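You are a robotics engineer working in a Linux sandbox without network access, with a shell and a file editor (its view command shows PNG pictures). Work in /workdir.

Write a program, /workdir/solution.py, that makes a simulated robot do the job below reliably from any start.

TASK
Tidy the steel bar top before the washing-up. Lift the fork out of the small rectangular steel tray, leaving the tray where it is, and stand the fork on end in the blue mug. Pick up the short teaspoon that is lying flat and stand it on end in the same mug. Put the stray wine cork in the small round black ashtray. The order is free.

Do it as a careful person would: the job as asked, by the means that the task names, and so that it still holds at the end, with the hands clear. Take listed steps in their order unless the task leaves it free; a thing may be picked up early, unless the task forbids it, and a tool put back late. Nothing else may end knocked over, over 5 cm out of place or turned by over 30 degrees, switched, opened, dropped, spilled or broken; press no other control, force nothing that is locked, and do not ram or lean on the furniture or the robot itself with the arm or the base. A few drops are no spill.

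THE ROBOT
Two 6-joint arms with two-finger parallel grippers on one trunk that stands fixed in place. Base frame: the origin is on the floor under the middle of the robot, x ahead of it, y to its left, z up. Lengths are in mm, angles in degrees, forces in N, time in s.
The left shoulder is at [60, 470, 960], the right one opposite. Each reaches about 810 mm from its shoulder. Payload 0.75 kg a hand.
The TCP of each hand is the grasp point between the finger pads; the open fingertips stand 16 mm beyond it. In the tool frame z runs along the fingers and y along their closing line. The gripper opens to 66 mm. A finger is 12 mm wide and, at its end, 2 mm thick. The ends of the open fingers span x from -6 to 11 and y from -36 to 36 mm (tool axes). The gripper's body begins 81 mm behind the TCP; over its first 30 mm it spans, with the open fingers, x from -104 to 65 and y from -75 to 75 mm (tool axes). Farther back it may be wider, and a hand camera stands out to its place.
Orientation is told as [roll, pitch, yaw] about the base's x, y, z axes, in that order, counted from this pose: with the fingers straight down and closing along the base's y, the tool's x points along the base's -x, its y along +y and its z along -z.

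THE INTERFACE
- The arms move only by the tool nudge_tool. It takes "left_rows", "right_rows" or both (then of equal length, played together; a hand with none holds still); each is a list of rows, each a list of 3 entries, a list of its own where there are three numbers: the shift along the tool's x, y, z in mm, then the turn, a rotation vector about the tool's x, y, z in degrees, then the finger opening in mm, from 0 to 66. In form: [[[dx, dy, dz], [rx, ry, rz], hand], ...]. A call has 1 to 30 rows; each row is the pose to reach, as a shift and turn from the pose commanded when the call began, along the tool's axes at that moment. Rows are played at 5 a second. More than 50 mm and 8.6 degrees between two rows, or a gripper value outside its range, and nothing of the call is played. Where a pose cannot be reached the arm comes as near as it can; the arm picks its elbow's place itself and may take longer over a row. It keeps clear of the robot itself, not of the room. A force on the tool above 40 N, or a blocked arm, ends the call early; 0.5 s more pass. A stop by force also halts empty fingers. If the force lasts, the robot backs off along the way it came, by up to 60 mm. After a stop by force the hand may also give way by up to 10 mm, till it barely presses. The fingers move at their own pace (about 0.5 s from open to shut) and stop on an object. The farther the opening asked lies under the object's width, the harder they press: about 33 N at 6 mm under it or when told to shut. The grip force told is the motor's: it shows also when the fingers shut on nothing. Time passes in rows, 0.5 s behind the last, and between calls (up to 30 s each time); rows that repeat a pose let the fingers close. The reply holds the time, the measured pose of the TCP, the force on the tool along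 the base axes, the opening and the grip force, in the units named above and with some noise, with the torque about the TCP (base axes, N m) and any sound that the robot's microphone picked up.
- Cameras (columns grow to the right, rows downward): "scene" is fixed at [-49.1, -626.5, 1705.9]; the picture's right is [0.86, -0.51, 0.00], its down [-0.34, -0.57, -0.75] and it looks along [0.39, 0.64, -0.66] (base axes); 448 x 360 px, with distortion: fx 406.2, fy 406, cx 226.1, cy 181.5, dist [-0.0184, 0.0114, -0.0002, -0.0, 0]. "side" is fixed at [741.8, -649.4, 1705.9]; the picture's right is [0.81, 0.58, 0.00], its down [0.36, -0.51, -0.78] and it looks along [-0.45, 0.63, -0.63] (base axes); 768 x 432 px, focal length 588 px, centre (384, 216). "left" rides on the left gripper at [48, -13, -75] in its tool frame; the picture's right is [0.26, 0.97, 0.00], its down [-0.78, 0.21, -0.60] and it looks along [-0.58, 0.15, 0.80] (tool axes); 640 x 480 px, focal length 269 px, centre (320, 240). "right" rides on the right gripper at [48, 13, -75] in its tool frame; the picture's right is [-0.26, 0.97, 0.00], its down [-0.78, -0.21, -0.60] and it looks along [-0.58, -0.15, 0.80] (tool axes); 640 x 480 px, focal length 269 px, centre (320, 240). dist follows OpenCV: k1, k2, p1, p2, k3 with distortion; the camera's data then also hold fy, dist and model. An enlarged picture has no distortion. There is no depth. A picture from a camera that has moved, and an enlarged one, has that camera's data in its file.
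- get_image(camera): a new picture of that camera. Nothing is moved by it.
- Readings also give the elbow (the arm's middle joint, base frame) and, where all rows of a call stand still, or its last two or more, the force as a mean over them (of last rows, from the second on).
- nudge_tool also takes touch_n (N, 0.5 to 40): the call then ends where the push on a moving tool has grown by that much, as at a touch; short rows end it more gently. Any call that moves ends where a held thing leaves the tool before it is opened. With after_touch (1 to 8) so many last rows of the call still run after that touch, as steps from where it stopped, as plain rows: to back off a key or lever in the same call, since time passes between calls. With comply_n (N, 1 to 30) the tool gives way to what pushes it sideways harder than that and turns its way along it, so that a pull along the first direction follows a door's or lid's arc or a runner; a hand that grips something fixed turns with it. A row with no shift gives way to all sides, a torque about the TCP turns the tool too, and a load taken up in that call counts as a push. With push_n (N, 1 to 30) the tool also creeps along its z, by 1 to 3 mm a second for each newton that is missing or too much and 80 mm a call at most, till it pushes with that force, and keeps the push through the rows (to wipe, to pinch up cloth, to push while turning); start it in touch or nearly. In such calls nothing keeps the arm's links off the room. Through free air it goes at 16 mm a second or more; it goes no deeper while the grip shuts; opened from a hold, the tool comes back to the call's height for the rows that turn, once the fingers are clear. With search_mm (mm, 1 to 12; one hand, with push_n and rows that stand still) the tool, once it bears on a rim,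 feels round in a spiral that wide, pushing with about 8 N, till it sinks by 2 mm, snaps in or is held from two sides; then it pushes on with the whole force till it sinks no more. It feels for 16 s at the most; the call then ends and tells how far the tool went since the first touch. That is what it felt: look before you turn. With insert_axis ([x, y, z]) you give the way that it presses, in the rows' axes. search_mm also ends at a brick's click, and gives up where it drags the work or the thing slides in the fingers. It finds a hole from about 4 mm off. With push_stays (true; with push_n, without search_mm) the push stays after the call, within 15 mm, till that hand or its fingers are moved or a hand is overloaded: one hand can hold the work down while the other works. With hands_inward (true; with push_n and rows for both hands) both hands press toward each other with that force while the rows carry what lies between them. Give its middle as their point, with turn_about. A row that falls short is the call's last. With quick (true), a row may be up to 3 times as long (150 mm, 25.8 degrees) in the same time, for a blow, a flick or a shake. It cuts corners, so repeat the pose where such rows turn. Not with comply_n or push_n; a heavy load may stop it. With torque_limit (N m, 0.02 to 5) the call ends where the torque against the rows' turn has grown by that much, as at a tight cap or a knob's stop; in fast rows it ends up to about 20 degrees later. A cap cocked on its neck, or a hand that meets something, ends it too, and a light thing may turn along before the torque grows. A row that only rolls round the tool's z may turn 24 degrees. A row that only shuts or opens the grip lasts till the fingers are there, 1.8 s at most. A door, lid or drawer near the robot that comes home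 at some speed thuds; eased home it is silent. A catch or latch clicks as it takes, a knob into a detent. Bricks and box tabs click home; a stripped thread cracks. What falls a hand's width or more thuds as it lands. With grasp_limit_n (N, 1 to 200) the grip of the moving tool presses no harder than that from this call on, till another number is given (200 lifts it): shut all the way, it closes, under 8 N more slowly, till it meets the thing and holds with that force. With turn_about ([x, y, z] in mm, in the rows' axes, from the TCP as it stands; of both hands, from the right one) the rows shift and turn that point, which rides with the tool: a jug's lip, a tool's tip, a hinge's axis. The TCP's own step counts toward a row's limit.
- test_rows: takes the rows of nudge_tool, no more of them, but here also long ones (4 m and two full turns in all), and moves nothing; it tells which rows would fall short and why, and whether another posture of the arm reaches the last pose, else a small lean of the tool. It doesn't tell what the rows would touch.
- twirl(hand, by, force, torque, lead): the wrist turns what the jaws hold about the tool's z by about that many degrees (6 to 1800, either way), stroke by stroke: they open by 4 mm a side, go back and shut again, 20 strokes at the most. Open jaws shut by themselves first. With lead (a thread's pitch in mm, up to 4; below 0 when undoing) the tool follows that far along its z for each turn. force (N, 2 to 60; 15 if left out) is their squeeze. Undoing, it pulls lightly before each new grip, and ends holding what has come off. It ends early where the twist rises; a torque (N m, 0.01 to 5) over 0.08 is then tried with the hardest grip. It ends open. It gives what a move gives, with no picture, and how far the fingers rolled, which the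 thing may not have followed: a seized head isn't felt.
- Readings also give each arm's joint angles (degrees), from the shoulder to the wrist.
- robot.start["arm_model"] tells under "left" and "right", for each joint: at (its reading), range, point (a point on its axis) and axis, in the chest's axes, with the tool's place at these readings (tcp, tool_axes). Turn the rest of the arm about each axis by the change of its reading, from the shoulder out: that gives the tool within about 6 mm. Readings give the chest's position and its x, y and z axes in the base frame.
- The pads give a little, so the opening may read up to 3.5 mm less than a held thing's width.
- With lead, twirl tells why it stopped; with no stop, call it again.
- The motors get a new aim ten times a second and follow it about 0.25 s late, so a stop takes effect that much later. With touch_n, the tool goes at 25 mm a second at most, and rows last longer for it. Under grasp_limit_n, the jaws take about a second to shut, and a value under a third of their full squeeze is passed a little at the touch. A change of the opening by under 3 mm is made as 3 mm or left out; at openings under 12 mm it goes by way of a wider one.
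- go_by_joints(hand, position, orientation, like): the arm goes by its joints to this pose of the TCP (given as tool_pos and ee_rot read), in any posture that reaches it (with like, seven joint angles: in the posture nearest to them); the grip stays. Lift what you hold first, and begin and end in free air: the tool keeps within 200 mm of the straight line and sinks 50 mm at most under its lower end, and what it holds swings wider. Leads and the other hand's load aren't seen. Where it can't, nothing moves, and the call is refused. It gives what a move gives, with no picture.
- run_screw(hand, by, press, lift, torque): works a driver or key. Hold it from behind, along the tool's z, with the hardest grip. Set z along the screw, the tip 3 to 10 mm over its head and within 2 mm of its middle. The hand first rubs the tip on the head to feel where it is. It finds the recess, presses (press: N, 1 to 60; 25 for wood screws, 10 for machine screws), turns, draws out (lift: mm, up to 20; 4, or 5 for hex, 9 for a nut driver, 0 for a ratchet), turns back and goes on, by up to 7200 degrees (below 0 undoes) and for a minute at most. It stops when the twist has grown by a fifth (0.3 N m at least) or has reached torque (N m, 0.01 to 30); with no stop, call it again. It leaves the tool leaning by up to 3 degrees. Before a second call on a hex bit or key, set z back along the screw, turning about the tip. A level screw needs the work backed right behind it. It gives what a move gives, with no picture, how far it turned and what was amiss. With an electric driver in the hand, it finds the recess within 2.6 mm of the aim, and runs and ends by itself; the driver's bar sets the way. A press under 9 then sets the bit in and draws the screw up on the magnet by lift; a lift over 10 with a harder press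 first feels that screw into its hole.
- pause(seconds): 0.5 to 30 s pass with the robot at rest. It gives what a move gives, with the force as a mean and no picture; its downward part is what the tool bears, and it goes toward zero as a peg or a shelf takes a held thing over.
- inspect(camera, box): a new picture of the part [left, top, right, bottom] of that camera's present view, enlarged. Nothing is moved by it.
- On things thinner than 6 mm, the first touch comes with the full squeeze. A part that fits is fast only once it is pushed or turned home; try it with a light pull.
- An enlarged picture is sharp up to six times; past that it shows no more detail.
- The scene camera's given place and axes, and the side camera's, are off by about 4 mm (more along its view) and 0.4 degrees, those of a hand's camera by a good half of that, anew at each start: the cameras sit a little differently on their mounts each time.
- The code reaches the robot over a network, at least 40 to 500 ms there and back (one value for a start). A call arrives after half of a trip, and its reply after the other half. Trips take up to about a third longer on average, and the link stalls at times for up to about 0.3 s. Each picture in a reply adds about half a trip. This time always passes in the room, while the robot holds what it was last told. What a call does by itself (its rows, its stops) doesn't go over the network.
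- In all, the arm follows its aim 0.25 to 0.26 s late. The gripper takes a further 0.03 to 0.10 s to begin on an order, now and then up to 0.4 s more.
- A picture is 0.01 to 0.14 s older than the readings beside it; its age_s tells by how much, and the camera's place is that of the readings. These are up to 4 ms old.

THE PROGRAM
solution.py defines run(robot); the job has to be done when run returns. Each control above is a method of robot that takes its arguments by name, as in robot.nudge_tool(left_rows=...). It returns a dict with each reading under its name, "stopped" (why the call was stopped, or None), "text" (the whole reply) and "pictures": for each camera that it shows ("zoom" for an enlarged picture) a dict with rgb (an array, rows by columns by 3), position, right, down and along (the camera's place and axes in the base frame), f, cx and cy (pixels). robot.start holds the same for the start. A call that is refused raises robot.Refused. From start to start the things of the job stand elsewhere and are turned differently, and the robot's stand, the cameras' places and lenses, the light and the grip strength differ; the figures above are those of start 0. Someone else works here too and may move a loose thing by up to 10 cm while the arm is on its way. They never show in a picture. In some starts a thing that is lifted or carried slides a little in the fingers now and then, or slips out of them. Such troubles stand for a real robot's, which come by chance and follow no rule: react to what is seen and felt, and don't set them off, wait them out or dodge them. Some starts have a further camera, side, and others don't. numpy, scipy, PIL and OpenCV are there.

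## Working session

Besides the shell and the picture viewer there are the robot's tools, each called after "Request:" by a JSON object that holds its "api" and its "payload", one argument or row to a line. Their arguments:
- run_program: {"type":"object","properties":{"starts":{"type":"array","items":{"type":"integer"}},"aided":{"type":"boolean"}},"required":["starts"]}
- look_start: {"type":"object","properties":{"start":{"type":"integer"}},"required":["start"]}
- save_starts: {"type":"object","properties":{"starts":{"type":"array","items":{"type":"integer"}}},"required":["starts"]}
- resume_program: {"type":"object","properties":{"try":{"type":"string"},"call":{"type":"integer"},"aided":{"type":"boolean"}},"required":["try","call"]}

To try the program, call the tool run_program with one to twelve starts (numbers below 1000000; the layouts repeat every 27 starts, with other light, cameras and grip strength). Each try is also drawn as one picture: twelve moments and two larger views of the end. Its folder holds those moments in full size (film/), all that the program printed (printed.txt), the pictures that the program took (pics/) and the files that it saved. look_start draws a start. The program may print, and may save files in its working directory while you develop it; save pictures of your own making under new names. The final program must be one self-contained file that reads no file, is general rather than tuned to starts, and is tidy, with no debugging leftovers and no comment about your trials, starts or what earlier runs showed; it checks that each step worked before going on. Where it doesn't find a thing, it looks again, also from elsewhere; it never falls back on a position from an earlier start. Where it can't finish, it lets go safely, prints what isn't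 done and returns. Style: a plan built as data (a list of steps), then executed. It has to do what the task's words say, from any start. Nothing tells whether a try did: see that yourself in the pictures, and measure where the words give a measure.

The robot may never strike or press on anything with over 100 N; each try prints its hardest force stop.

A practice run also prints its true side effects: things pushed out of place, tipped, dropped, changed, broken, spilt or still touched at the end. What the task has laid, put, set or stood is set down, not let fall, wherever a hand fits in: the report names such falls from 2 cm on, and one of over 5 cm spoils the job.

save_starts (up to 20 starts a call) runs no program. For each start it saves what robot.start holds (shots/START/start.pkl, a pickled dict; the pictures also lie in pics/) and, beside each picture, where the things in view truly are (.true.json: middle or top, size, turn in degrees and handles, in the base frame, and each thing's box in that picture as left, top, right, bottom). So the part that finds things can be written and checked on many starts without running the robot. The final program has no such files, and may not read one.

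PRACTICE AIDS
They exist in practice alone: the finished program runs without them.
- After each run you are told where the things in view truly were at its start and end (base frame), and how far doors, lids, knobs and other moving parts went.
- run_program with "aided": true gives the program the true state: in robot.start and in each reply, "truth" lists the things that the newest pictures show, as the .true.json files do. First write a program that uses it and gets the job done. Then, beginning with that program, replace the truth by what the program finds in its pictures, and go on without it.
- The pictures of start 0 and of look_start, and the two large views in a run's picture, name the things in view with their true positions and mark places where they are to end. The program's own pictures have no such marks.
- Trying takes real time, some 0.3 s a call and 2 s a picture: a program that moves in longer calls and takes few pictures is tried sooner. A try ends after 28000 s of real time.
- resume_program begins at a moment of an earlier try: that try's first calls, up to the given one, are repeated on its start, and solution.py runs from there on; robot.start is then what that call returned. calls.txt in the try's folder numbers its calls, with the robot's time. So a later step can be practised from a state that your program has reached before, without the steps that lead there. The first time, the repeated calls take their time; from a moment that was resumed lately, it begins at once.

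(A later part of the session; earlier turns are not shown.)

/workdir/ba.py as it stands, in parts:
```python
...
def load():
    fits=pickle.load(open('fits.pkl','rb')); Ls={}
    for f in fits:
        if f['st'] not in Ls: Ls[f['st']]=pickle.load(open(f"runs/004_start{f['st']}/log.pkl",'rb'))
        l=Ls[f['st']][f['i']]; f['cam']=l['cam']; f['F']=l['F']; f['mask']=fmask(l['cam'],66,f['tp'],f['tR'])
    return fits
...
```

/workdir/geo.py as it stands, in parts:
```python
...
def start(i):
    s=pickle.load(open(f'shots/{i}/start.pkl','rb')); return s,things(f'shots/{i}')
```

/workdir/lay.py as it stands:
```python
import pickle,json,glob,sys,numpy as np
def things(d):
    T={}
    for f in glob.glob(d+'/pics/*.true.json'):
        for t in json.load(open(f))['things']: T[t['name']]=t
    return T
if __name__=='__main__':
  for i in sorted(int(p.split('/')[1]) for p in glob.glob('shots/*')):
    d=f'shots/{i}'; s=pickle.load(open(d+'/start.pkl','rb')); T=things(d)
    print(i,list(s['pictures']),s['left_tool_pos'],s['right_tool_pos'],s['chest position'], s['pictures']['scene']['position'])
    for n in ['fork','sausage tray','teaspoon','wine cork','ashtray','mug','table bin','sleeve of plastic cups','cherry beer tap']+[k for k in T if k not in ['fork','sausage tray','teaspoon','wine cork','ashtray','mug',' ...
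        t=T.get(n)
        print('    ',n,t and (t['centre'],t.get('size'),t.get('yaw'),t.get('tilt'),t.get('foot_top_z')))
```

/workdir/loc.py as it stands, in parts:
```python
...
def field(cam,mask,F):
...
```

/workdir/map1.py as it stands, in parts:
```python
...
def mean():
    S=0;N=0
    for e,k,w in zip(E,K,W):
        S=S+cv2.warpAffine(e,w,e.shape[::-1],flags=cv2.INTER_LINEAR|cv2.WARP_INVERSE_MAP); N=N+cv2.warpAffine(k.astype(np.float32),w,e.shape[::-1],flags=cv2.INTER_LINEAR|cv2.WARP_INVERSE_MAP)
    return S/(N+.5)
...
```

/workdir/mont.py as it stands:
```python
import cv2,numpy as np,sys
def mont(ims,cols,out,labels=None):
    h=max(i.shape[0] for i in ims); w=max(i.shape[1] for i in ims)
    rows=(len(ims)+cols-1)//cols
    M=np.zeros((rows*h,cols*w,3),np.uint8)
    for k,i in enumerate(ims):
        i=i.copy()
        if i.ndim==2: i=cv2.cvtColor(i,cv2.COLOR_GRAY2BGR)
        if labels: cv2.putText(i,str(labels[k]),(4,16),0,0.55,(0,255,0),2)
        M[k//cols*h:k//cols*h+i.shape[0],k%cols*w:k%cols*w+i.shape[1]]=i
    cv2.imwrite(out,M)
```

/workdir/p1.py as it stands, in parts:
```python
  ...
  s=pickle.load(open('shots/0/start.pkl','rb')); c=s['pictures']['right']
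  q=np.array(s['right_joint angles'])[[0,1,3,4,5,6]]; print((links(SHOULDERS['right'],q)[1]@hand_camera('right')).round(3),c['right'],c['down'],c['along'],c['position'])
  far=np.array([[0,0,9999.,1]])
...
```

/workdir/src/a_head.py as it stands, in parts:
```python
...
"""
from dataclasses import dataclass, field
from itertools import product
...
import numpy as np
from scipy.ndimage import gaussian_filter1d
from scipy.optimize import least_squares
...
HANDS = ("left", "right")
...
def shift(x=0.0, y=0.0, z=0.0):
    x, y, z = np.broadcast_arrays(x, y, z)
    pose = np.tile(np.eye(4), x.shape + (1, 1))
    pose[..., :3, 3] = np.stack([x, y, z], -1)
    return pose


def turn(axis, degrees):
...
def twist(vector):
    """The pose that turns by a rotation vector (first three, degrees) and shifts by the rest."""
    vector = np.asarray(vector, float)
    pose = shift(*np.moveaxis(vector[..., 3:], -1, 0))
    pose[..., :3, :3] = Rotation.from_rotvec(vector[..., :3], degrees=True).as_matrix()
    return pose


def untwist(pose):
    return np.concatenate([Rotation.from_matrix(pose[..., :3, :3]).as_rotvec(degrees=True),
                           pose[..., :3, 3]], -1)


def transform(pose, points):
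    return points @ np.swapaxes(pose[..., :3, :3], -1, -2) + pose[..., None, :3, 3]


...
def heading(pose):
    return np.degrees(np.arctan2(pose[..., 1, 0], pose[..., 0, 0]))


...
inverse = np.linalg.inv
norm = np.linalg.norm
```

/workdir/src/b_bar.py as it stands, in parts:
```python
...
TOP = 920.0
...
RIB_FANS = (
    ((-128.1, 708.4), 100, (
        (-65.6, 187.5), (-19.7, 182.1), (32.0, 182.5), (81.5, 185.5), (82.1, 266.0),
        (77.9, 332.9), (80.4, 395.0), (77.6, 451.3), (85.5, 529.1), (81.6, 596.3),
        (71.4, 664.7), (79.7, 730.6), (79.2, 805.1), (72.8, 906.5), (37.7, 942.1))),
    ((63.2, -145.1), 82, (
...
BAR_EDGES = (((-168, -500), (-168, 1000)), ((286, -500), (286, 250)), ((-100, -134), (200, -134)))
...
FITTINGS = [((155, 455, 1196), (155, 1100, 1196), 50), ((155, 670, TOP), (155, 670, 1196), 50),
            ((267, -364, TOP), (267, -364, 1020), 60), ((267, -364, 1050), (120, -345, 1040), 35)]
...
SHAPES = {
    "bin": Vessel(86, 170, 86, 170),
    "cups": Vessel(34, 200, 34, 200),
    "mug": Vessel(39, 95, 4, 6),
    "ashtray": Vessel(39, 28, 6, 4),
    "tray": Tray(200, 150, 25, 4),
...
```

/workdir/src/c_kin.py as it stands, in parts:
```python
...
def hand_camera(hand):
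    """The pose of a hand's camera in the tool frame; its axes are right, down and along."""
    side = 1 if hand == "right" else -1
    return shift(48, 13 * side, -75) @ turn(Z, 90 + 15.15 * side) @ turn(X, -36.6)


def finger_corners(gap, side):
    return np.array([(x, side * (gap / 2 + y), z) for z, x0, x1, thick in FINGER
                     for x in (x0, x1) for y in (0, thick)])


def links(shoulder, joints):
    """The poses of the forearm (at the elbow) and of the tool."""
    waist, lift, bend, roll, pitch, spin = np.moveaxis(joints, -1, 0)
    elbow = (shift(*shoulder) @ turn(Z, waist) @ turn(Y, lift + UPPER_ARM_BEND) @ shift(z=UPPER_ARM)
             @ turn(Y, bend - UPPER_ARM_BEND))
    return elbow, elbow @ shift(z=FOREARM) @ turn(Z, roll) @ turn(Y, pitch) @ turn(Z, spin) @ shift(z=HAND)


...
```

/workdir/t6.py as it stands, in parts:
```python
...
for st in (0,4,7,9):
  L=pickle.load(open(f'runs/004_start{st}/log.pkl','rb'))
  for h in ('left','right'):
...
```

View /workdir/v/a.png

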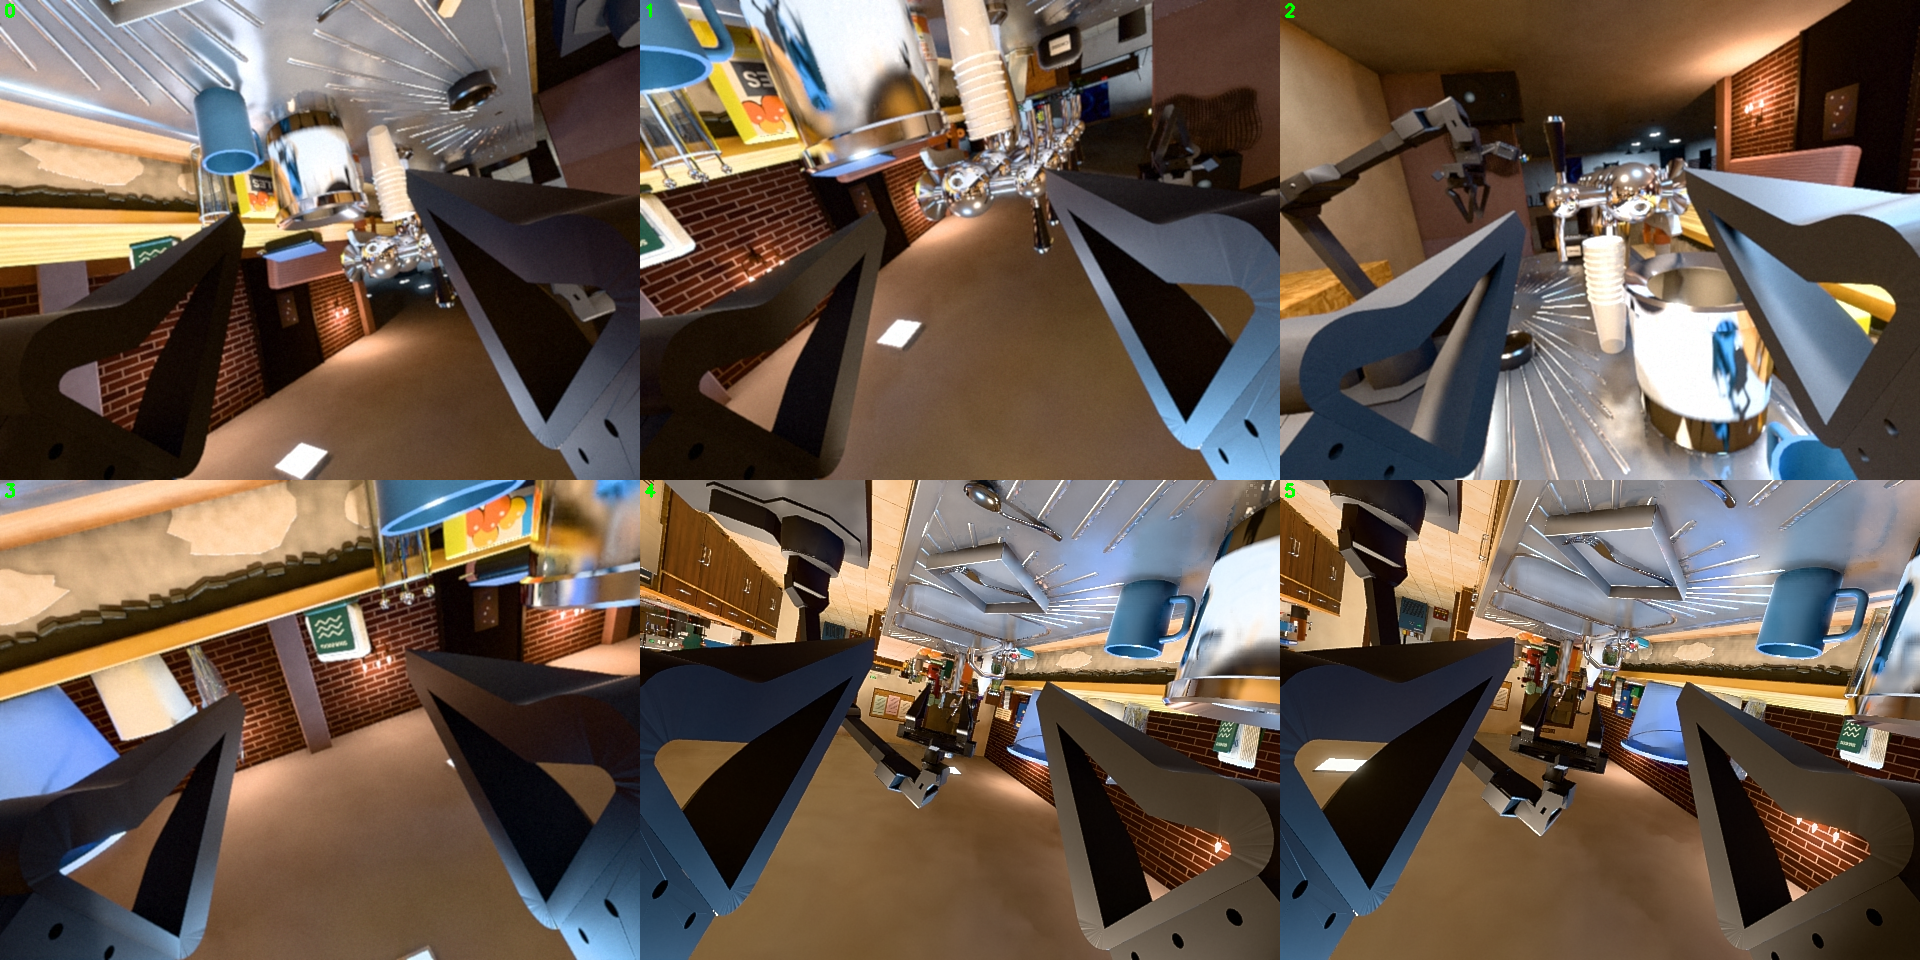

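```bash
cd /workdir && cat > src/d_view.py <<'EOF'


# ---------------------------------------------------------------------------- pictures

@dataclass
class View:
    """A picture with its camera's lens and pose, and with what the robot itself hides in it."""
    rgb: np.ndarray
    lens: np.ndarray
    pose: np.ndarray
    free: np.ndarray    # 1 at the pixels that the camera's own fingers leave free
    arms: np.ndarray    # balls

    def pixels(self, points):
        ray = transform(inverse(self.pose), points) @ self.lens.T
        depth = ray[..., 2:]
        return np.where(depth > 10, ray[..., :2] / np.maximum(depth, 10), -99).astype(np.float32)

    def sample(self, image, points):
        return look_up(image, self.pixels(points))

    def sees(self, points, blockers):
        eye = self.pose[..., None, :3, 3]
        balls = np.vstack([self.arms, blockers])
        sight, offset = np.float32(points - eye), np.float32(balls[:, :3] - eye)
        ahead = sight @ np.swapaxes(offset, -1, -2)
        length = (sight ** 2).sum(-1)[..., None]
        part = np.clip(ahead / length, 0, 1)
        miss = (offset ** 2).sum(-1)[..., None, :] - part * (2 * ahead - part * length)
        return (self.sample(self.free, points) > 0.99) & (miss > balls[:, 3] ** 2).all(-1)


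def look_up(image, pixels):
    values = cv2.remap(image, pixels.reshape(-1, pixels.shape[-2], 2), None, cv2.INTER_LINEAR)
    return values.reshape(pixels.shape[:-1] + image.shape[2:])


def blur(image, sigma):
    return cv2.GaussianBlur(image, (0, 0), sigma)


def onto_plane(eye, points, z):
    """Where the lines of sight through the points meet a level plane."""
    sight = points - eye
    return eye[:2] + sight[..., :2] * (z - eye[2]) / np.minimum(sight[..., 2:], -1)


def told_pose(picture):
    pose = shift(*picture["position"])
    pose[:3, :3] = np.transpose([picture["right"], picture["down"], picture["along"]])
    return pose


def make_view(picture, pose, arms):
    lens = np.array([[picture["f"], 0, picture["cx"] - 0.5],
                     [0, picture.get("fy", picture["f"]), picture["cy"] - 0.5], [0, 0, 1]])
    rgb = cv2.undistort(picture["rgb"], lens, np.array(picture.get("dist", [0.0] * 5)))
    free = np.pad(np.ones(np.subtract(rgb.shape[:2], 6), np.float32), 3)
    return View(rgb, lens, pose, free, arms)


def without_fingers(view, hand, gap):
    """The view of a hand's camera, with its own fingers marked."""
    on_tool = replace(view, pose=hand_camera(hand))
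    free = np.pad(np.ones(np.subtract(view.free.shape, 6), np.float32), 3)
    for side in (-1, 1):
        hull = cv2.convexHull(on_tool.pixels(finger_corners(gap, side)).astype(np.int32))
        cv2.fillConvexPoly(free, hull, 0)
        cv2.polylines(free, [hull], True, 0, 14)
    return replace(view, free=free)


@dataclass
class Outline:
    """Points on the edges of a thing, the direction across each edge (complex), and its weight."""
    points: np.ndarray
    across: np.ndarray
    weight: np.ndarray

    def __getitem__(self, which):
        return Outline(self.points[which], self.across[which], self.weight[which])

    def __add__(self, other):
        return Outline(*map(np.concatenate, zip(vars(self).values(), vars(other).values())))


def edge(points, weight=1.0):
    """The outline along a line of points that has the thing on its left."""
    points = np.asarray(points, float)
    along = np.gradient(points[:, 0] + 1j * points[:, 1])
    return Outline(points, 1j * along / abs(along), np.full(len(points), weight))


def straight_edge(start, end, z, weight=1.0, step=6):
    return edge(np.linspace((*start, z), (*end, z), max(2, round(norm(np.subtract(end, start)) / step))), weight)


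class Layer:
    """A view laid flat onto a level plane, as a field of edge directions and of rises in a tint."""

    def __init__(self, view, area, z, step, blockers, tint=(0, 0, 0)):
        self.eye, self.corner, self.z, self.step = view.pose[:3, 3], np.min(area, 1), z, step
        x, y = (np.arange(low, high, step) for low, high in area)
        points = np.stack(np.broadcast_arrays(x[:, None], y, z), -1)
        seen = view.sees(points[2::4, 2::4], blockers).astype(np.float32)
        seen = cv2.erode(cv2.resize(seen, (len(y), len(x))), np.ones((3, 3))) > 0.99
        steep = norm(points[..., :2] - self.eye[:2], axis=-1) < 2.2 * (self.eye[2] - z)
        self.seen = np.float32(seen & steep)
        pixels_per_step = step * view.lens[0, 0] / max(1.3 * (self.eye[2] - z), 100)
        colour = view.sample(blur(np.float32(view.rgb), max(0.6, pixels_per_step / 2)), points)
        grey = self.gradient(np.log(colour.mean(-1) + 40))
        tinted = self.gradient(np.log(colour + 40) @ np.float32(tint))
        edges = grey ** 2 / (abs(grey) * (abs(grey) + 0.03) + 1e-9)
        self.field = np.complex64(np.dstack([edges, tinted / (abs(tinted) + 0.03)]) * self.seen[..., None])

    @staticmethod
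    def gradient(image):
        image = blur(image, 0.6)
        return (cv2.Sobel(image, cv2.CV_32F, 0, 1) + 1j * cv2.Sobel(image, cv2.CV_32F, 1, 0)) / 8

    def smoothed(self, sigma):
        return blur(self.field.view(np.float32), sigma / self.step).view(np.complex64)

    def cells(self, points):
        return np.float32((onto_plane(self.eye, points, self.z) - self.corner)[..., ::-1] / self.step)

    def match(self, field, outline, poses):
        """For each pose of an outline, how much of it lies along edges of the field."""
        values = look_up(field.view(np.float32), self.cells(transform(poses, outline.points)))
        edges, tinted = np.moveaxis(values.view(np.complex64), -1, 0)
        turned = np.exp(-1j * np.radians(heading(poses)))
        across = outline.across.conj()
        return (edges @ (outline.weight * across ** 2) * turned ** 2
                + tinted @ (outline.weight * across) * turned).real


def climb(score, best, spread, rounds, count=120):
    """Seeks the highest score near a first guess, by ever narrower random trials."""
    random = np.random.default_rng(0)
    for _ in range(rounds):
        trials = random.multivariate_normal(best, spread, count)
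        trials[0] = best
        steps = trials[np.argsort(-score(trials))[:count // 6]] - best
        best, spread = best + steps.mean(0), 0.7 * steps.T @ steps / len(steps) + 0.2 * spread
    return score(best[None])[0], best


def slopes(function, at):
    """The derivatives of a function by each of its arguments, along the last axis."""
    return np.stack([(function(at + step) - function(at - step)) / 0.02 for step in 0.01 * np.eye(len(at))], -1)
EOF
cat > src/e_calib.py <<'EOF'


# ---------------------------------------------------------------------------- calibration

RIB_TOP = TOP + 1
RIB_AREA = ((-260, 360), (-520, 1040))


def ribs():
    """Each rib's outer end, its direction towards that end, and its length."""
    for centre, begin, ends in RIB_FANS:
        for end in np.array(ends):
            radius = norm(end - centre)
            yield end, (end - centre) / radius, radius - max(begin, 0.42 * radius)


def rib_outline():
    edges = [straight_edge(*line, RIB_TOP, 0.5, 9) for line in BAR_EDGES]
    for end, way, length in ribs():
        edges += [straight_edge(end - length * way, end, RIB_TOP, 1, 9),
                  straight_edge(end + 8 * way, end + 22 * way, RIB_TOP, -1, 7)]
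    return sum(edges[1:], edges[0])


def rib_guess(view, spread, blockers):
    """The error of the camera's pose, within its spread, that lays the ribs onto the picture."""
    def moves(errors):
        return view.pose @ inverse(view.pose @ twist(errors))

    def flat(error):
        return onto_plane(layer.eye, transform(moves(error), outline.points), RIB_TOP)

    def score(field):
        return lambda errors: (1.5 * layer.match(field, outline, moves(errors))
                               - (errors @ weight * errors).sum(1) / 2)

    layer, outline, weight = Layer(view, RIB_AREA, RIB_TOP, 1.5, blockers), rib_outline(), inverse(spread)
    outline = outline[look_up(cv2.dilate(layer.seen, np.ones((31, 31))), layer.cells(outline.points)) > 0]
    if len(outline.points) < 30:
        return np.zeros(6)
    slope = slopes(flat, np.zeros(6)).reshape(-1, 6)
    metric = slope.T @ slope / len(outline.points)     # an error's mean square shift of the ribs
    doubt = np.sqrt(np.trace(metric @ spread))
    background = layer.smoothed(12) * layer.seen[..., None]
    trials = np.random.default_rng(0).multivariate_normal(np.zeros(6), spread, 4000 if doubt > 12 else 200)
    trials = trials[np.argsort(-score(layer.smoothed(4) - background)(trials))]
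    fine, found = score(layer.smoothed(2.5) - background), []
    while len(trials) and len(found) < 6:
        found.append(climb(fine, trials[0], inverse(weight + metric / 25), 16))
        apart = trials - trials[0]
        trials = trials[(apart @ metric * apart).sum(1) > 14 ** 2]
    return max(found, key=lambda result: result[0])[1]


def rib_marks(view, blockers):
    """Where the picture shows stretches and ends of ribs: places, directions measured, and offsets."""
    def contrast(places, ways, along, across, averaged):
        sides = ways[:, [1, 0, 2]] * [-1, 1, 0]
        points = (places[:, None, None] + along[:, None, None] * ways[:, None, None]
                  + across[:, None] * sides[:, None, None])
        eye = view.pose[:3, 3]
        seen = (view.sees(points[:, [0, 0, -1, -1], [0, -1, 0, -1]], blockers).all(1)
                & (norm(places[:, :2] - eye[:2], axis=1) < 1.8 * (eye[2] - TOP)))
        patches = view.sample(grey, points)
        patches = patches.mean(1) if averaged else patches
        return np.sqrt(2 * abs(gaussian_filter1d(patches, 1, order=1)) + 0.003), seen, sides

    def peaks(profiles, kernel, reach):
        middle = profiles.shape[1] // 2
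        fit = correlate1d(profiles, kernel)[:, middle - 2 * reach:middle + 2 * reach + 1]
        offset = fit.argmax(1) / 2 - reach
        return offset, (fit.max(1) > 0.04) & (abs(offset) < reach)

    grey = np.log(np.float32(view.rgb).mean(-1) + 40)
    stretches = [((*(end - back * way), RIB_TOP), (*way, 0), back == 16)
                 for end, way, length in ribs() for back in np.arange(16, length - 10, 25)]
    places, ways, outermost = map(np.array, zip(*stretches))
    profiles, seen, sides = contrast(places, ways, np.arange(-12, 13), np.arange(-28, 29) / 2, True)
    width = abs(np.arange(-16, 17) / 2)
    rib, flat = (width < 4.6) * np.where(width > 2.5, 1, 0.6), width > 5.4
    offsets, clear = peaks(profiles, rib / rib.sum() - flat / flat.sum(), 5)
    clear &= seen
    ends = places + 16 * ways + offsets[:, None] * sides
    profiles, end_seen, _ = contrast(ends, ways, np.arange(-36, 37) / 2, np.arange(-12, 13) / 2, False)
    overhangs, ending = peaks(profiles.mean(2), -np.sign(np.arange(-16, 17)) / 16, 9)
    ending &= end_seen & clear & outermost
    return (np.vstack([places[clear], ends[ending]]), np.vstack([sides[clear], ways[ending]]),
            np.r_[offsets[clear], overhangs[ending]], seen.sum())


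def fit_ribs(view, spread, blockers):
    """The error of the camera's pose and its new spread, or None if the ribs do not tell."""
    def misfit(error):
        pose = view.pose @ twist(error)
        seen_at = onto_plane(pose[:3, 3], transform(pose, rays), RIB_TOP)
        return np.r_[((seen_at - places[:, :2]) * ways[:, :2]).sum(1) / 1.5, prior @ error]

    guess = rib_guess(view, spread, blockers)
    guessed = replace(view, pose=view.pose @ twist(guess))
    places, ways, offsets, expected = rib_marks(guessed, blockers)
    rays = transform(inverse(guessed.pose), places + offsets[:, None] * ways)
    prior = np.linalg.cholesky(inverse(spread)).T
    fit = least_squares(misfit, guess, loss="soft_l1")
    agreeing = abs(fit.fun[:-6]) < 1.2
    if agreeing.sum() < max(12, 0.4 * expected) or norm(fit.fun[-6:]) > 6:
        return None
    slope = slopes(misfit, fit.x)[:-6][agreeing]
    return fit.x, inverse(inverse(spread) + slope.T @ slope / 3)


class Calibration:
    """A Kalman filter for the bar's place, the arms' joint errors and the cameras' mounting errors."""
    DOUBTS = {"bar": (80, 90),
              "left joints": (1.2, 1.2, 1.2, 3, 3, 3), "right joints": (1.2, 1.2, 1.2, 3, 3, 3),
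              "left": (0.25,) * 3 + (2,) * 3, "right": (0.25,) * 3 + (2,) * 3,
              "scene": (0.4,) * 3 + (4, 4, 8), "side": (0.4,) * 3 + (4, 4, 8)}
    SCATTER = np.diag([0.3] * 3 + [2.0] * 3) ** 2      # of a hand's camera, from picture to picture
    WITHIN_REACH = (470, -200)                         # the middle of the search for the bar

    def __init__(self):
        self.labels = np.array([name for name, doubts in self.DOUBTS.items() for _ in doubts])
        self.spread = np.diag(np.concatenate(list(self.DOUBTS.values()))) ** 2
        self.state = np.zeros(len(self.labels))
        self.state[self.labels == "bar"] = self.WITHIN_REACH
        self.fits = dict.fromkeys(self.DOUBTS, 0)

    def shoulder(self, hand):
        return SHOULDERS[hand] - [*self.state[self.labels == "bar"], 0]

    def joint_errors(self, hand):
        return self.state[self.labels == f"{hand} joints"]

    def camera_pose(self, camera, told, joints, state=None):
        state = self.state if state is None else state
        if camera in HANDS:
            errors = state[self.labels == f"{camera} joints"]
            read, true = links(SHOULDERS[camera], np.array([joints, joints + errors]))[1]
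            told = true @ inverse(read) @ told
        return shift(*-state[self.labels == "bar"]) @ told @ twist(state[self.labels == camera])

    def learn(self, view, camera, told, joints, blockers):
        """Takes in what the ribs tell about a picture's camera; gives the view with its true pose."""
        slope = slopes(lambda state: untwist(inverse(view.pose) @ self.camera_pose(camera, told, joints, state)),
                       self.state)
        spread = slope @ self.spread @ slope.T + self.SCATTER * (1 if camera in HANDS else 0.02)
        fit = fit_ribs(view, spread, blockers)
        if fit is None:
            return view
        error, remaining = fit
        gain = self.spread @ slope.T @ inverse(spread)
        self.state = self.state + gain @ error
        self.spread = self.spread - gain @ (spread - remaining) @ gain.T
        self.fits[camera] += 1
        return replace(view, pose=view.pose @ twist(error))
EOF
python - <<'EOF'
import re
s=open('/workdir/src/a_head.py').read()
s=s.replace("from dataclasses import dataclass, field","from dataclasses import dataclass, replace").replace("from scipy.ndimage import gaussian_filter1d","from scipy.ndimage import correlate1d, gaussian_filter1d")
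open('/workdir/src/a_head.py','w').write(s)
s=open('/workdir/src/b_bar.py').read()
s+='''

def blockers_of(things):
    """Balls that fill the fittings and the tall things, which hide what lies behind them."""
    rods = list(FITTINGS)
    for name, pose in things.items():
        shape = SHAPES[name]
        if isinstance(shape, Vessel) and shape.height > 2 * shape.radius - 10:
            ends = transform(pose, np.array([(0, 0, 0.4 * shape.radius), (0, 0, shape.height - 0.5 * shape.radius)]))
            rods.append((*ends, 1.08 * shape.radius))
    return np.array([(*centre, radius) for start, end, radius in rods
                     for centre in np.linspace(start, end, 2 + int(norm(np.subtract(end, start)) / radius / 1.2))])
'''
open('/workdir/src/b_bar.py','w').write(s)
EOF
cat > lib.py <<'EOF'
import glob,pickle,time,sys,os
os.environ.setdefault('OMP_NUM_THREADS','1'); os.environ.setdefault('OPENBLAS_NUM_THREADS','1')
exec(compile(''.join(open(f).read() for f in sorted(glob.glob('/workdir/src/*.py'))),'/workdir/all.py','exec'))
open('/workdir/all.py','w').write(''.join(open(f).read() for f in sorted(glob.glob('/workdir/src/*.py'))))
from mont import mont
import lay
np.set_printoptions(suppress=True,linewidth=170,precision=1)
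NM={'table bin':'bin','sleeve of plastic cups':'cups','mug':'mug','ashtray':'ashtray','sausage tray':'tray','wine cork':'cork','teaspoon':'teaspoon','fork':'fork'}
def truth_pose(t,F):
    c=np.array(t['centre'])-F; p=shift(c[0],c[1],t['foot_top_z'][0])@turn(Z,t['yaw'])
    return p@shift(-18) if t['name']=='mug' else p
def layout(i):
    T=lay.things(f'/workdir/shots/{i}'); F=np.array(T['fork']['centre'])*[1,1,0]
    th={NM[k]:truth_pose(t,F) for k,t in T.items() if k in NM}
    th.setdefault('bin',shift(195,335,920)); th.setdefault('tray',shift(0,0,920)@turn(Z,145)); return F,th
def own(h,q):
    s=-1 if h=='left' else 1
    return np.array([s*q[0],q[1],q[3],s*q[4],q[5],s*q[6]])
EOF
cat > t7.py <<'EOF'
from lib import *
B=blockers_of({}); print(len(B))
for i in range(27):
    s=pickle.load(open(f'shots/{i}/start.pkl','rb')); F,th=layout(i); line=f'{i:2d}'
    for cam in ('scene','side'):
        c=Calibration(); p=s['pictures'][cam]; t=time.time()
        v=make_view(p,c.camera_pose(cam,told_pose(p),None),np.zeros((0,4))); v=c.learn(v,cam,told_pose(p),None,np.zeros((0,4)))
        line+=f' {cam} {c.fits[cam]} {c.state[:2]-F[:2]} {time.time()-t:.1f}s'
    print(line)
EOF
python t7.py
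```

```text
95
 0 scene 0 [ 50. -20.] 1.3s side 1 [-2.2 -1.5] 0.8s
 1 scene 1 [ -5.6 -37.7] 0.9s side 1 [-1.8  2.2] 1.0s
 2 scene 1 [-21.  -25.4] 0.9s side 0 [50. 30.] 1.0s
 3 scene 0 [  0. -20.] 1.0s side 1 [  0.6 -11.9] 1.2s
 4 scene 0 [50. 30.] 0.9s side 1 [  2.6 -10. ] 1.1s
 5 scene 0 [50. 30.] 0.9s side 1 [-4.9 -3.3] 1.1s
 6 scene 0 [ 0. 80.] 1.0s side 0 [ 0. 80.] 1.0s
 7 scene 1 [ -1.1 -22.3] 1.0s side 1 [-2.   0.1] 1.0s
 8 scene 0 [ 50. -70.] 1.0s side 1 [-2.1 -7.5] 1.1s
 9 scene 1 [-7.3 -9.1] 1.0s side 0 [ 0. 80.] 1.2s
10 scene 0 [  0. -20.] 1.0s side 1 [-4.4 -5.5] 1.2s
11 scene 0 [50. 30.] 1.0s side 1 [ 5.5 -7.7] 1.1s
12 scene 0 [50. 30.] 0.8s side 1 [5.2 1.8] 1.1s
13 scene 0 [50. 30.] 0.9s side 0 [50. 30.] 1.0s
14 scene 0 [ 0. 80.] 0.9s side 1 [  5.5 -11.3] 1.0s
15 scene 1 [ 5.5 -4.5] 1.0s side 1 [-6.7 -1.4] 0.9s
16 scene 1 [-19.1  -9.2] 1.0s side 1 [-3.2  4.2] 1.0s
17 scene 1 [  0.9 -16.2] 1.0s side 1 [-9.6 -5.2] 1.0s
18 scene 1 [ -5.8 -20.7] 1.0s side 1 [-16.4 -10. ] 0.8s
19 scene 0 [  0. -70.] 1.0s side 0 [  0. -70.] 0.9s
20 scene 0 [50. 30.] 1.1s side 1 [-7.2 -6. ] 0.9s
21 scene 1 [-6.6  5.8] 1.0s side 1 [-15.5 -24.6] 0.9s
22 scene 0 [50. 30.] 0.9s side 1 [-6.6 -0.3] 1.1s
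23 scene 0 [  0. -20.] 1.0s side 1 [-4.  -3.7] 1.1s
24 scene 0 [  0. -70.] 1.0s side 1 [-9.1 -1.2] 1.0s
25 scene 0 [ 0. 30.] 1.0s side 1 [-5.7 -2.5] 1.1s
26 scene 0 [ 50. -70.] 0.8s side 1 [ 1.3 -1.7] 1.1s
```

```bash
cd /workdir && cat > t8.py <<'EOF'
from lib import *
ims=[]
for i in range(0,27,2):
    s=pickle.load(open(f'shots/{i}/start.pkl','rb')); F,th=layout(i); p=s['pictures']['scene']
    v=make_view(p,shift(*-F)@told_pose(p),np.zeros((0,4)))
    x,y=np.arange(320,-200,-2.),np.arange(900,-250,-2.)
    P=np.stack(np.broadcast_arrays(x[:,None],y,921),-1); ims.append(v.sample(v.rgb,P)[...,::-1])
mont(ims,3,'v/a.png',list(range(0,27,2)))
EOF
python t8.py
```

```text
(no output)
```

View /workdir/v/a.png

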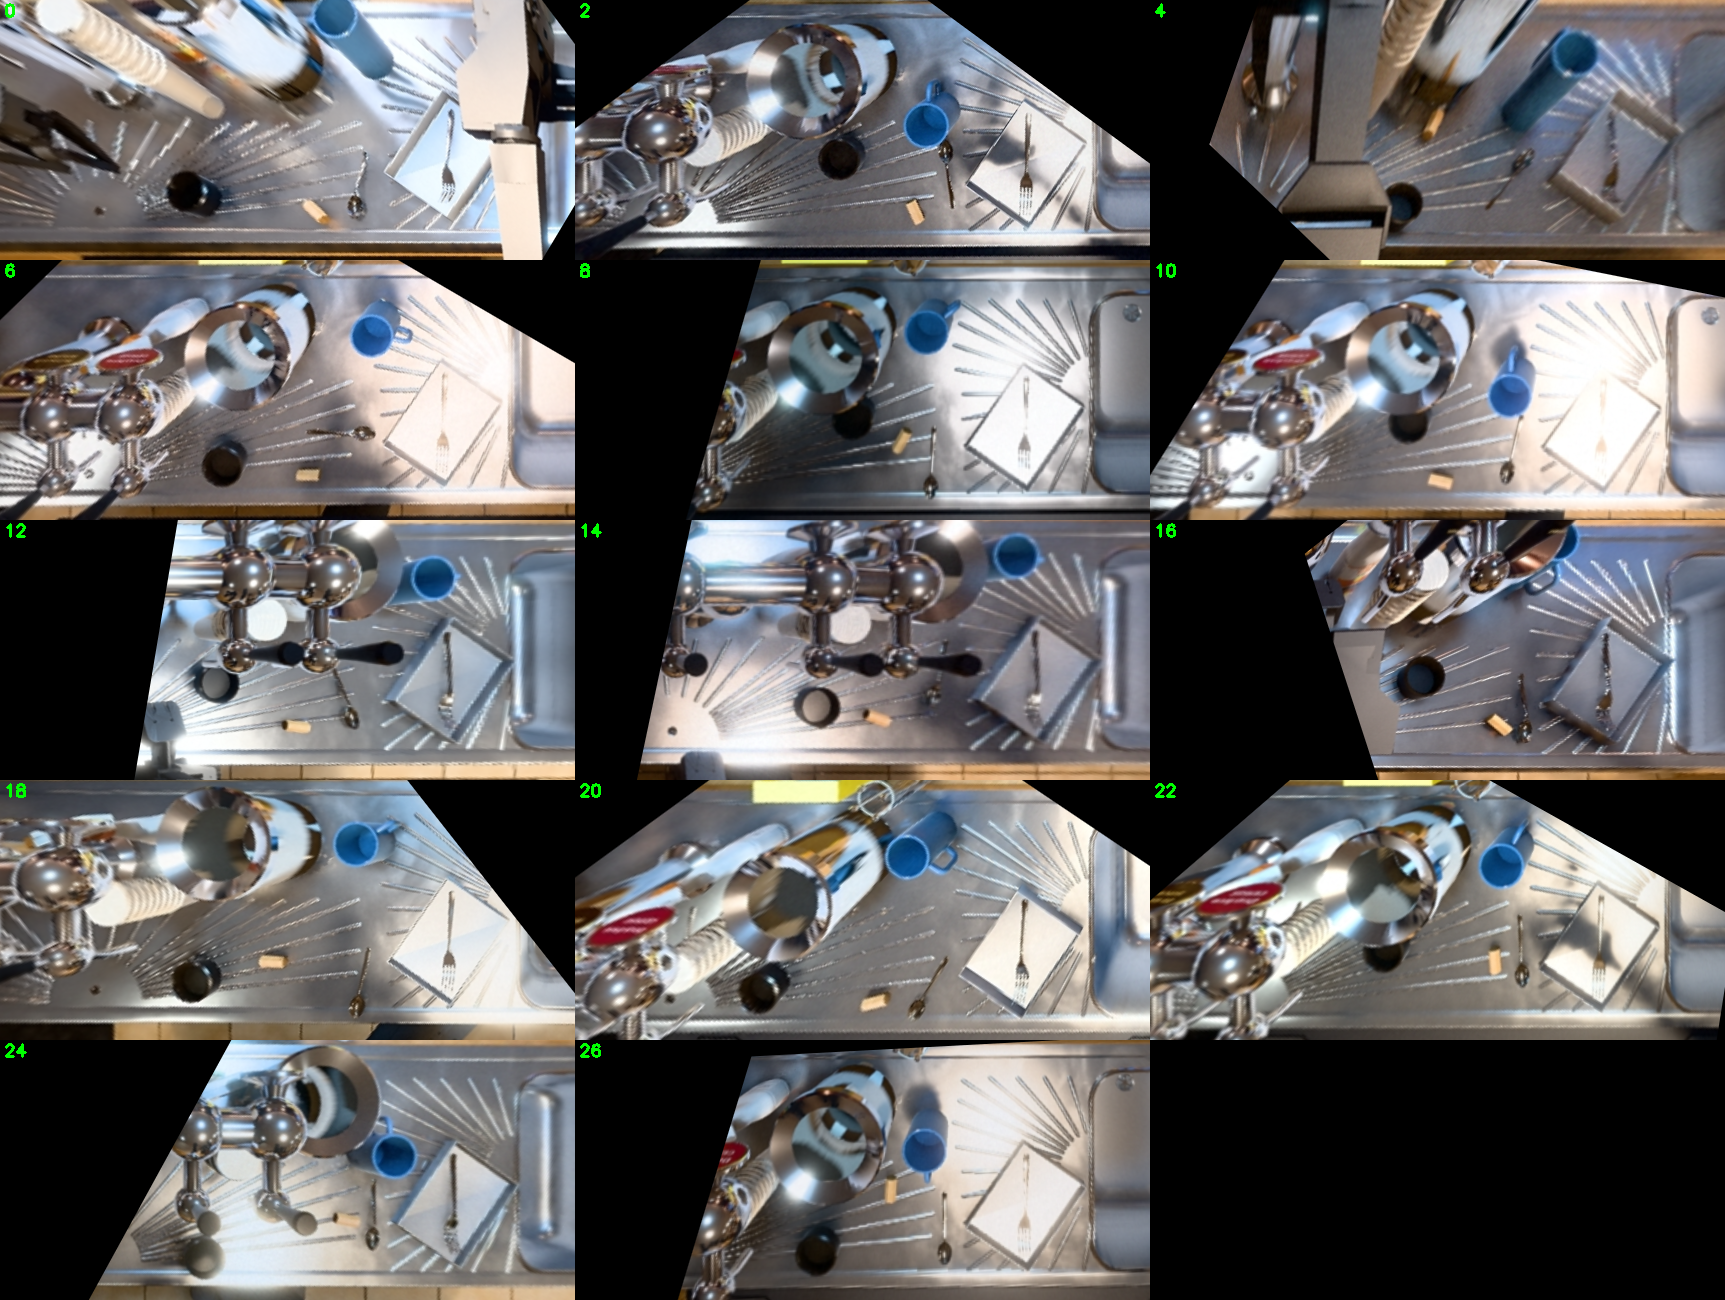

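```bash
cd /workdir && cat > t7.py <<'EOF'
from lib import *
B=blockers_of({}); N=np.zeros((0,4))
for i in range(27):
    s=pickle.load(open(f'shots/{i}/start.pkl','rb')); F,th=layout(i); line=f'{i:2d}'
    for cam in ('scene','side'):
        c=Calibration(); p=s['pictures'][cam]; t=time.time(); told=told_pose(p)
        v=make_view(p,c.camera_pose(cam,told,None),N)
        slope = slopes(lambda state: untwist(inverse(v.pose) @ c.camera_pose(cam, told, None, state)),c.state)
        S=slope@c.spread@slope.T
        e=rib_guess(v,S,N); st=c.state+c.spread@slope.T@inverse(S)@e
        pl,w,o,n=rib_marks(replace(v,pose=v.pose@twist(e)),B)
        line+=f' {cam} {st[:2]-F[:2]} {len(o)}/{n} {np.median(abs(o)) if len(o) else 0:.1f}'
    print(line)
for st in (0,4,7,9):
    L=pickle.load(open(f'runs/004_start{st}/log.pkl','rb')); c=Calibration(); F=L[0]['F']; c.state[:2]=F[:2]+[8,-8]; c.spread[:2,:2]=np.eye(2)*100; out=[]
    for l in L:
        h=l['hand']; q=own(h,l['r'][h+'_joint angles']); told=told_pose(l['cam']); n=c.fits[h]
        v=without_fingers(make_view(l['cam'],c.camera_pose(h,told,q),N),h,66); v2=c.learn(v,h,told,q,B)
        g=lambda v:onto_plane(v.pose[:3,3],transform(v.pose,np.array([[0,-.45,1.]])*100),921)[0]
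        out.append(f'{h[0]}{norm(g(v)-g(v2)):.0f}' if c.fits[h]>n else h[0]+'-')
    print(st,' '.join(out),c.state[:2]-F[:2],c.joint_errors('left'),c.joint_errors('right'))
EOF
python t7.py
```

```text
 0 scene [  2.3 -16.5] 102/210 1.5 side [8.  1.6] 162/176 2.5
 1 scene [-0.3 -4.9] 100/143 2.0 side [ 2.8 -5.9] 167/208 3.0
 2 scene [-4.2 -4.2] 124/158 2.0 side [ -6.7 -25.2] 107/121 2.0
 3 scene [ 5.9 -5.8] 80/175 2.0 side [ 14.7 -18.7] 179/208 2.0
 4 scene [-5. -5.] 76/185 3.5 side [11.7 -3.6] 171/192 2.5
 5 scene [-6.3  7.4] 136/209 2.0 side [ 8.5 10.9] 142/181 2.5
 6 scene [ 0.5 22.7] 93/171 2.0 side [-14.   -9.9] 98/130 2.0
 7 scene [ 9.  -1.7] 119/195 3.0 side [ 0.8 -9.8] 154/182 3.0
 8 scene [ -4.1 -17. ] 99/173 2.0 side [2.4 0.7] 188/195 2.5
 9 scene [-0.3  2.2] 149/184 2.5 side [ -7.  -14.4] 118/195 2.0
10 scene [-15.4 -20.2] 79/174 2.5 side [2.  4.6] 197/210 2.0
11 scene [23.8 -2.1] 112/186 2.0 side [ 9.1 -4.6] 166/186 2.5
12 scene [-6.   4.3] 93/139 2.0 side [ 3.2 10.4] 173/205 2.5
13 scene [1.2 2.7] 67/173 2.0 side [-7.6 -4.9] 125/197 3.0
14 scene [-19.1  -9.1] 94/141 2.0 side [3.9 6. ] 135/168 2.0
15 scene [ 3.5 -3.2] 134/213 1.5 side [3.5 6.4] 139/171 2.0
16 scene [-19.9   5. ] 124/160 2.5 side [ -6.  -13.2] 127/142 2.0
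17 scene [11.6 -4.8] 118/180 2.0 side [ 12.  -14.4] 117/161 3.5
18 scene [-0.6  8.2] 128/170 2.5 side [-11.6 -10. ] 78/111 1.8
19 scene [-10.1   1.2] 125/183 2.0 side [16.5 -1.1] 153/177 2.0
20 scene [ 2.3 10.4] 126/190 2.5 side [-9.4 10.9] 112/124 2.0
21 scene [-9.9  3.8] 166/191 2.0 side [ 7.  -2.6] 133/182 2.5
22 scene [3.  7.5] 93/163 2.5 side [1.  1.2] 177/189 1.5
23 scene [  0.4 -12.6] 86/161 1.5 side [-9.6 -3.9] 189/204 2.5
24 scene [-11.6  -5.2] 82/123 2.5 side [-0.7  1.9] 132/170 3.0
25 scene [ -6.3 -14.1] 137/196 2.0 side [ 14.4 -17.9] 153/213 2.5
26 scene [  5.4 -13.6] 97/171 2.5 side [10.3 -3. ] 178/204 1.5
0 r15 r3 r2 r2 r4 r3 r3 r3 r0 r6 r1 r3 r1 l10 l2 l1 l4 l4 l1 l1 l2 l0 l1 l0 [0.2 1.1] [ 0.2 -0.8  0.3 -0.1 -1.3  0.3] [-0.9 -0.8  0.5  3.4 -2.4 -1. ]
4 r26 r2 r1 r1 r2 r2 r2 r7 r3 r2 r0 r1 r0 l8 l10 l1 l0 l1 l3 l1 l4 l1 l0 l1 [-0.5  1. ] [ 1.3 -0.1  0.1 -1.5  0.4  1.6] [-1.2 -1.   0.8  4.7 -2.5  1. ]
7 r8 r3 r3 r5 r6 r5 r2 r1 l9 l5 l3 l2 l1 l2 l2 l3 l2 l1 l0 [ 1.4 -2. ] [ 0.1 -0.4  0.1 -0.5 -1.9  1.5] [-0.4  0.7 -1.2  0.5  0.7 -0.5]
9 r13 r2 r6 r3 r1 r3 r1 r7 r2 r2 r2 r2 r1 l12 l9 l4 l4 l2 [-0.9  2.3] [ 0.2  1.4 -1.5  2.7  2.5  0.7] [ 0.1 -0.8  0.3  1.3 -1.6  5.7]
```

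```bash
cd /workdir && grep -n inspect exp1.py; for f in runs/003_start0/pics/*zoom*.png; do python -c "
import cv2,json,sys
f='$f'; print(f,cv2.imread(f).shape, {k:v for k,v in json.load(open(f[:-4]+'.json')).items() if k in ('f','cx','cy','focal_px','box','camera','centre')})"; done; cat runs/003_start0/pics/*zoom.json | head -c 600
```

```text
runs/003_start0/pics/004_zoom.png (358, 448, 3) {'f': 1036.9, 'cx': 98.7, 'cy': 80.5}
runs/003_start0/pics/009_zoom.png (480, 640, 3) {'f': 717.8, 'cx': 320.0, 'cy': 373.3}
{"position": [-49.1, -626.5, 1705.9], "right": [0.858, -0.5136, 0.0], "down": [-0.3392, -0.5667, -0.7508], "along": [0.3857, 0.6442, -0.6605], "f": 1036.9, "cx": 98.7, "cy": 80.5, "age_s": 0.091}{"position": [323.9, -253.8, 1196.7], "right": [0.2198, 0.9697, 0.1072], "down": [0.3952, -0.189, 0.8989], "along": [0.8919, -0.1551, -0.4248], "f": 717.8, "cx": 320.0, "cy": 373.3, "age_s": 0.035}
```

```bash
cd /workdir && cat > t8.py <<'EOF'
from lib import *
B=blockers_of({}); N=np.zeros((0,4)); ims=[]
for i,cam in ((1,'side'),(17,'side'),(7,'scene'),(21,'scene')):
    s=pickle.load(open(f'shots/{i}/start.pkl','rb')); F,th=layout(i)
    c=Calibration(); p=s['pictures'][cam]; told=told_pose(p)
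    v=make_view(p,c.camera_pose(cam,told,None),N)
    slope = slopes(lambda state: untwist(inverse(v.pose) @ c.camera_pose(cam, told, None, state)),c.state)
    S=slope@c.spread@slope.T
    e=rib_guess(v,S,N); v=replace(v,pose=v.pose@twist(e))
    x,y=np.arange(300,-200,-1.),np.arange(700,-200,-1.)
    P=np.stack(np.broadcast_arrays(x[:,None],y,921),-1); im=v.sample(v.rgb,P)[...,::-1].copy()
    for q in rib_outline().points[rib_outline().weight>0]: cv2.circle(im,(int(700-q[1]),int(300-q[0])),1,(0,0,255),-1)
    ims.append(im)
mont(ims,2,'v/a.png')
EOF
python t8.py
```

```text
(no output)
```

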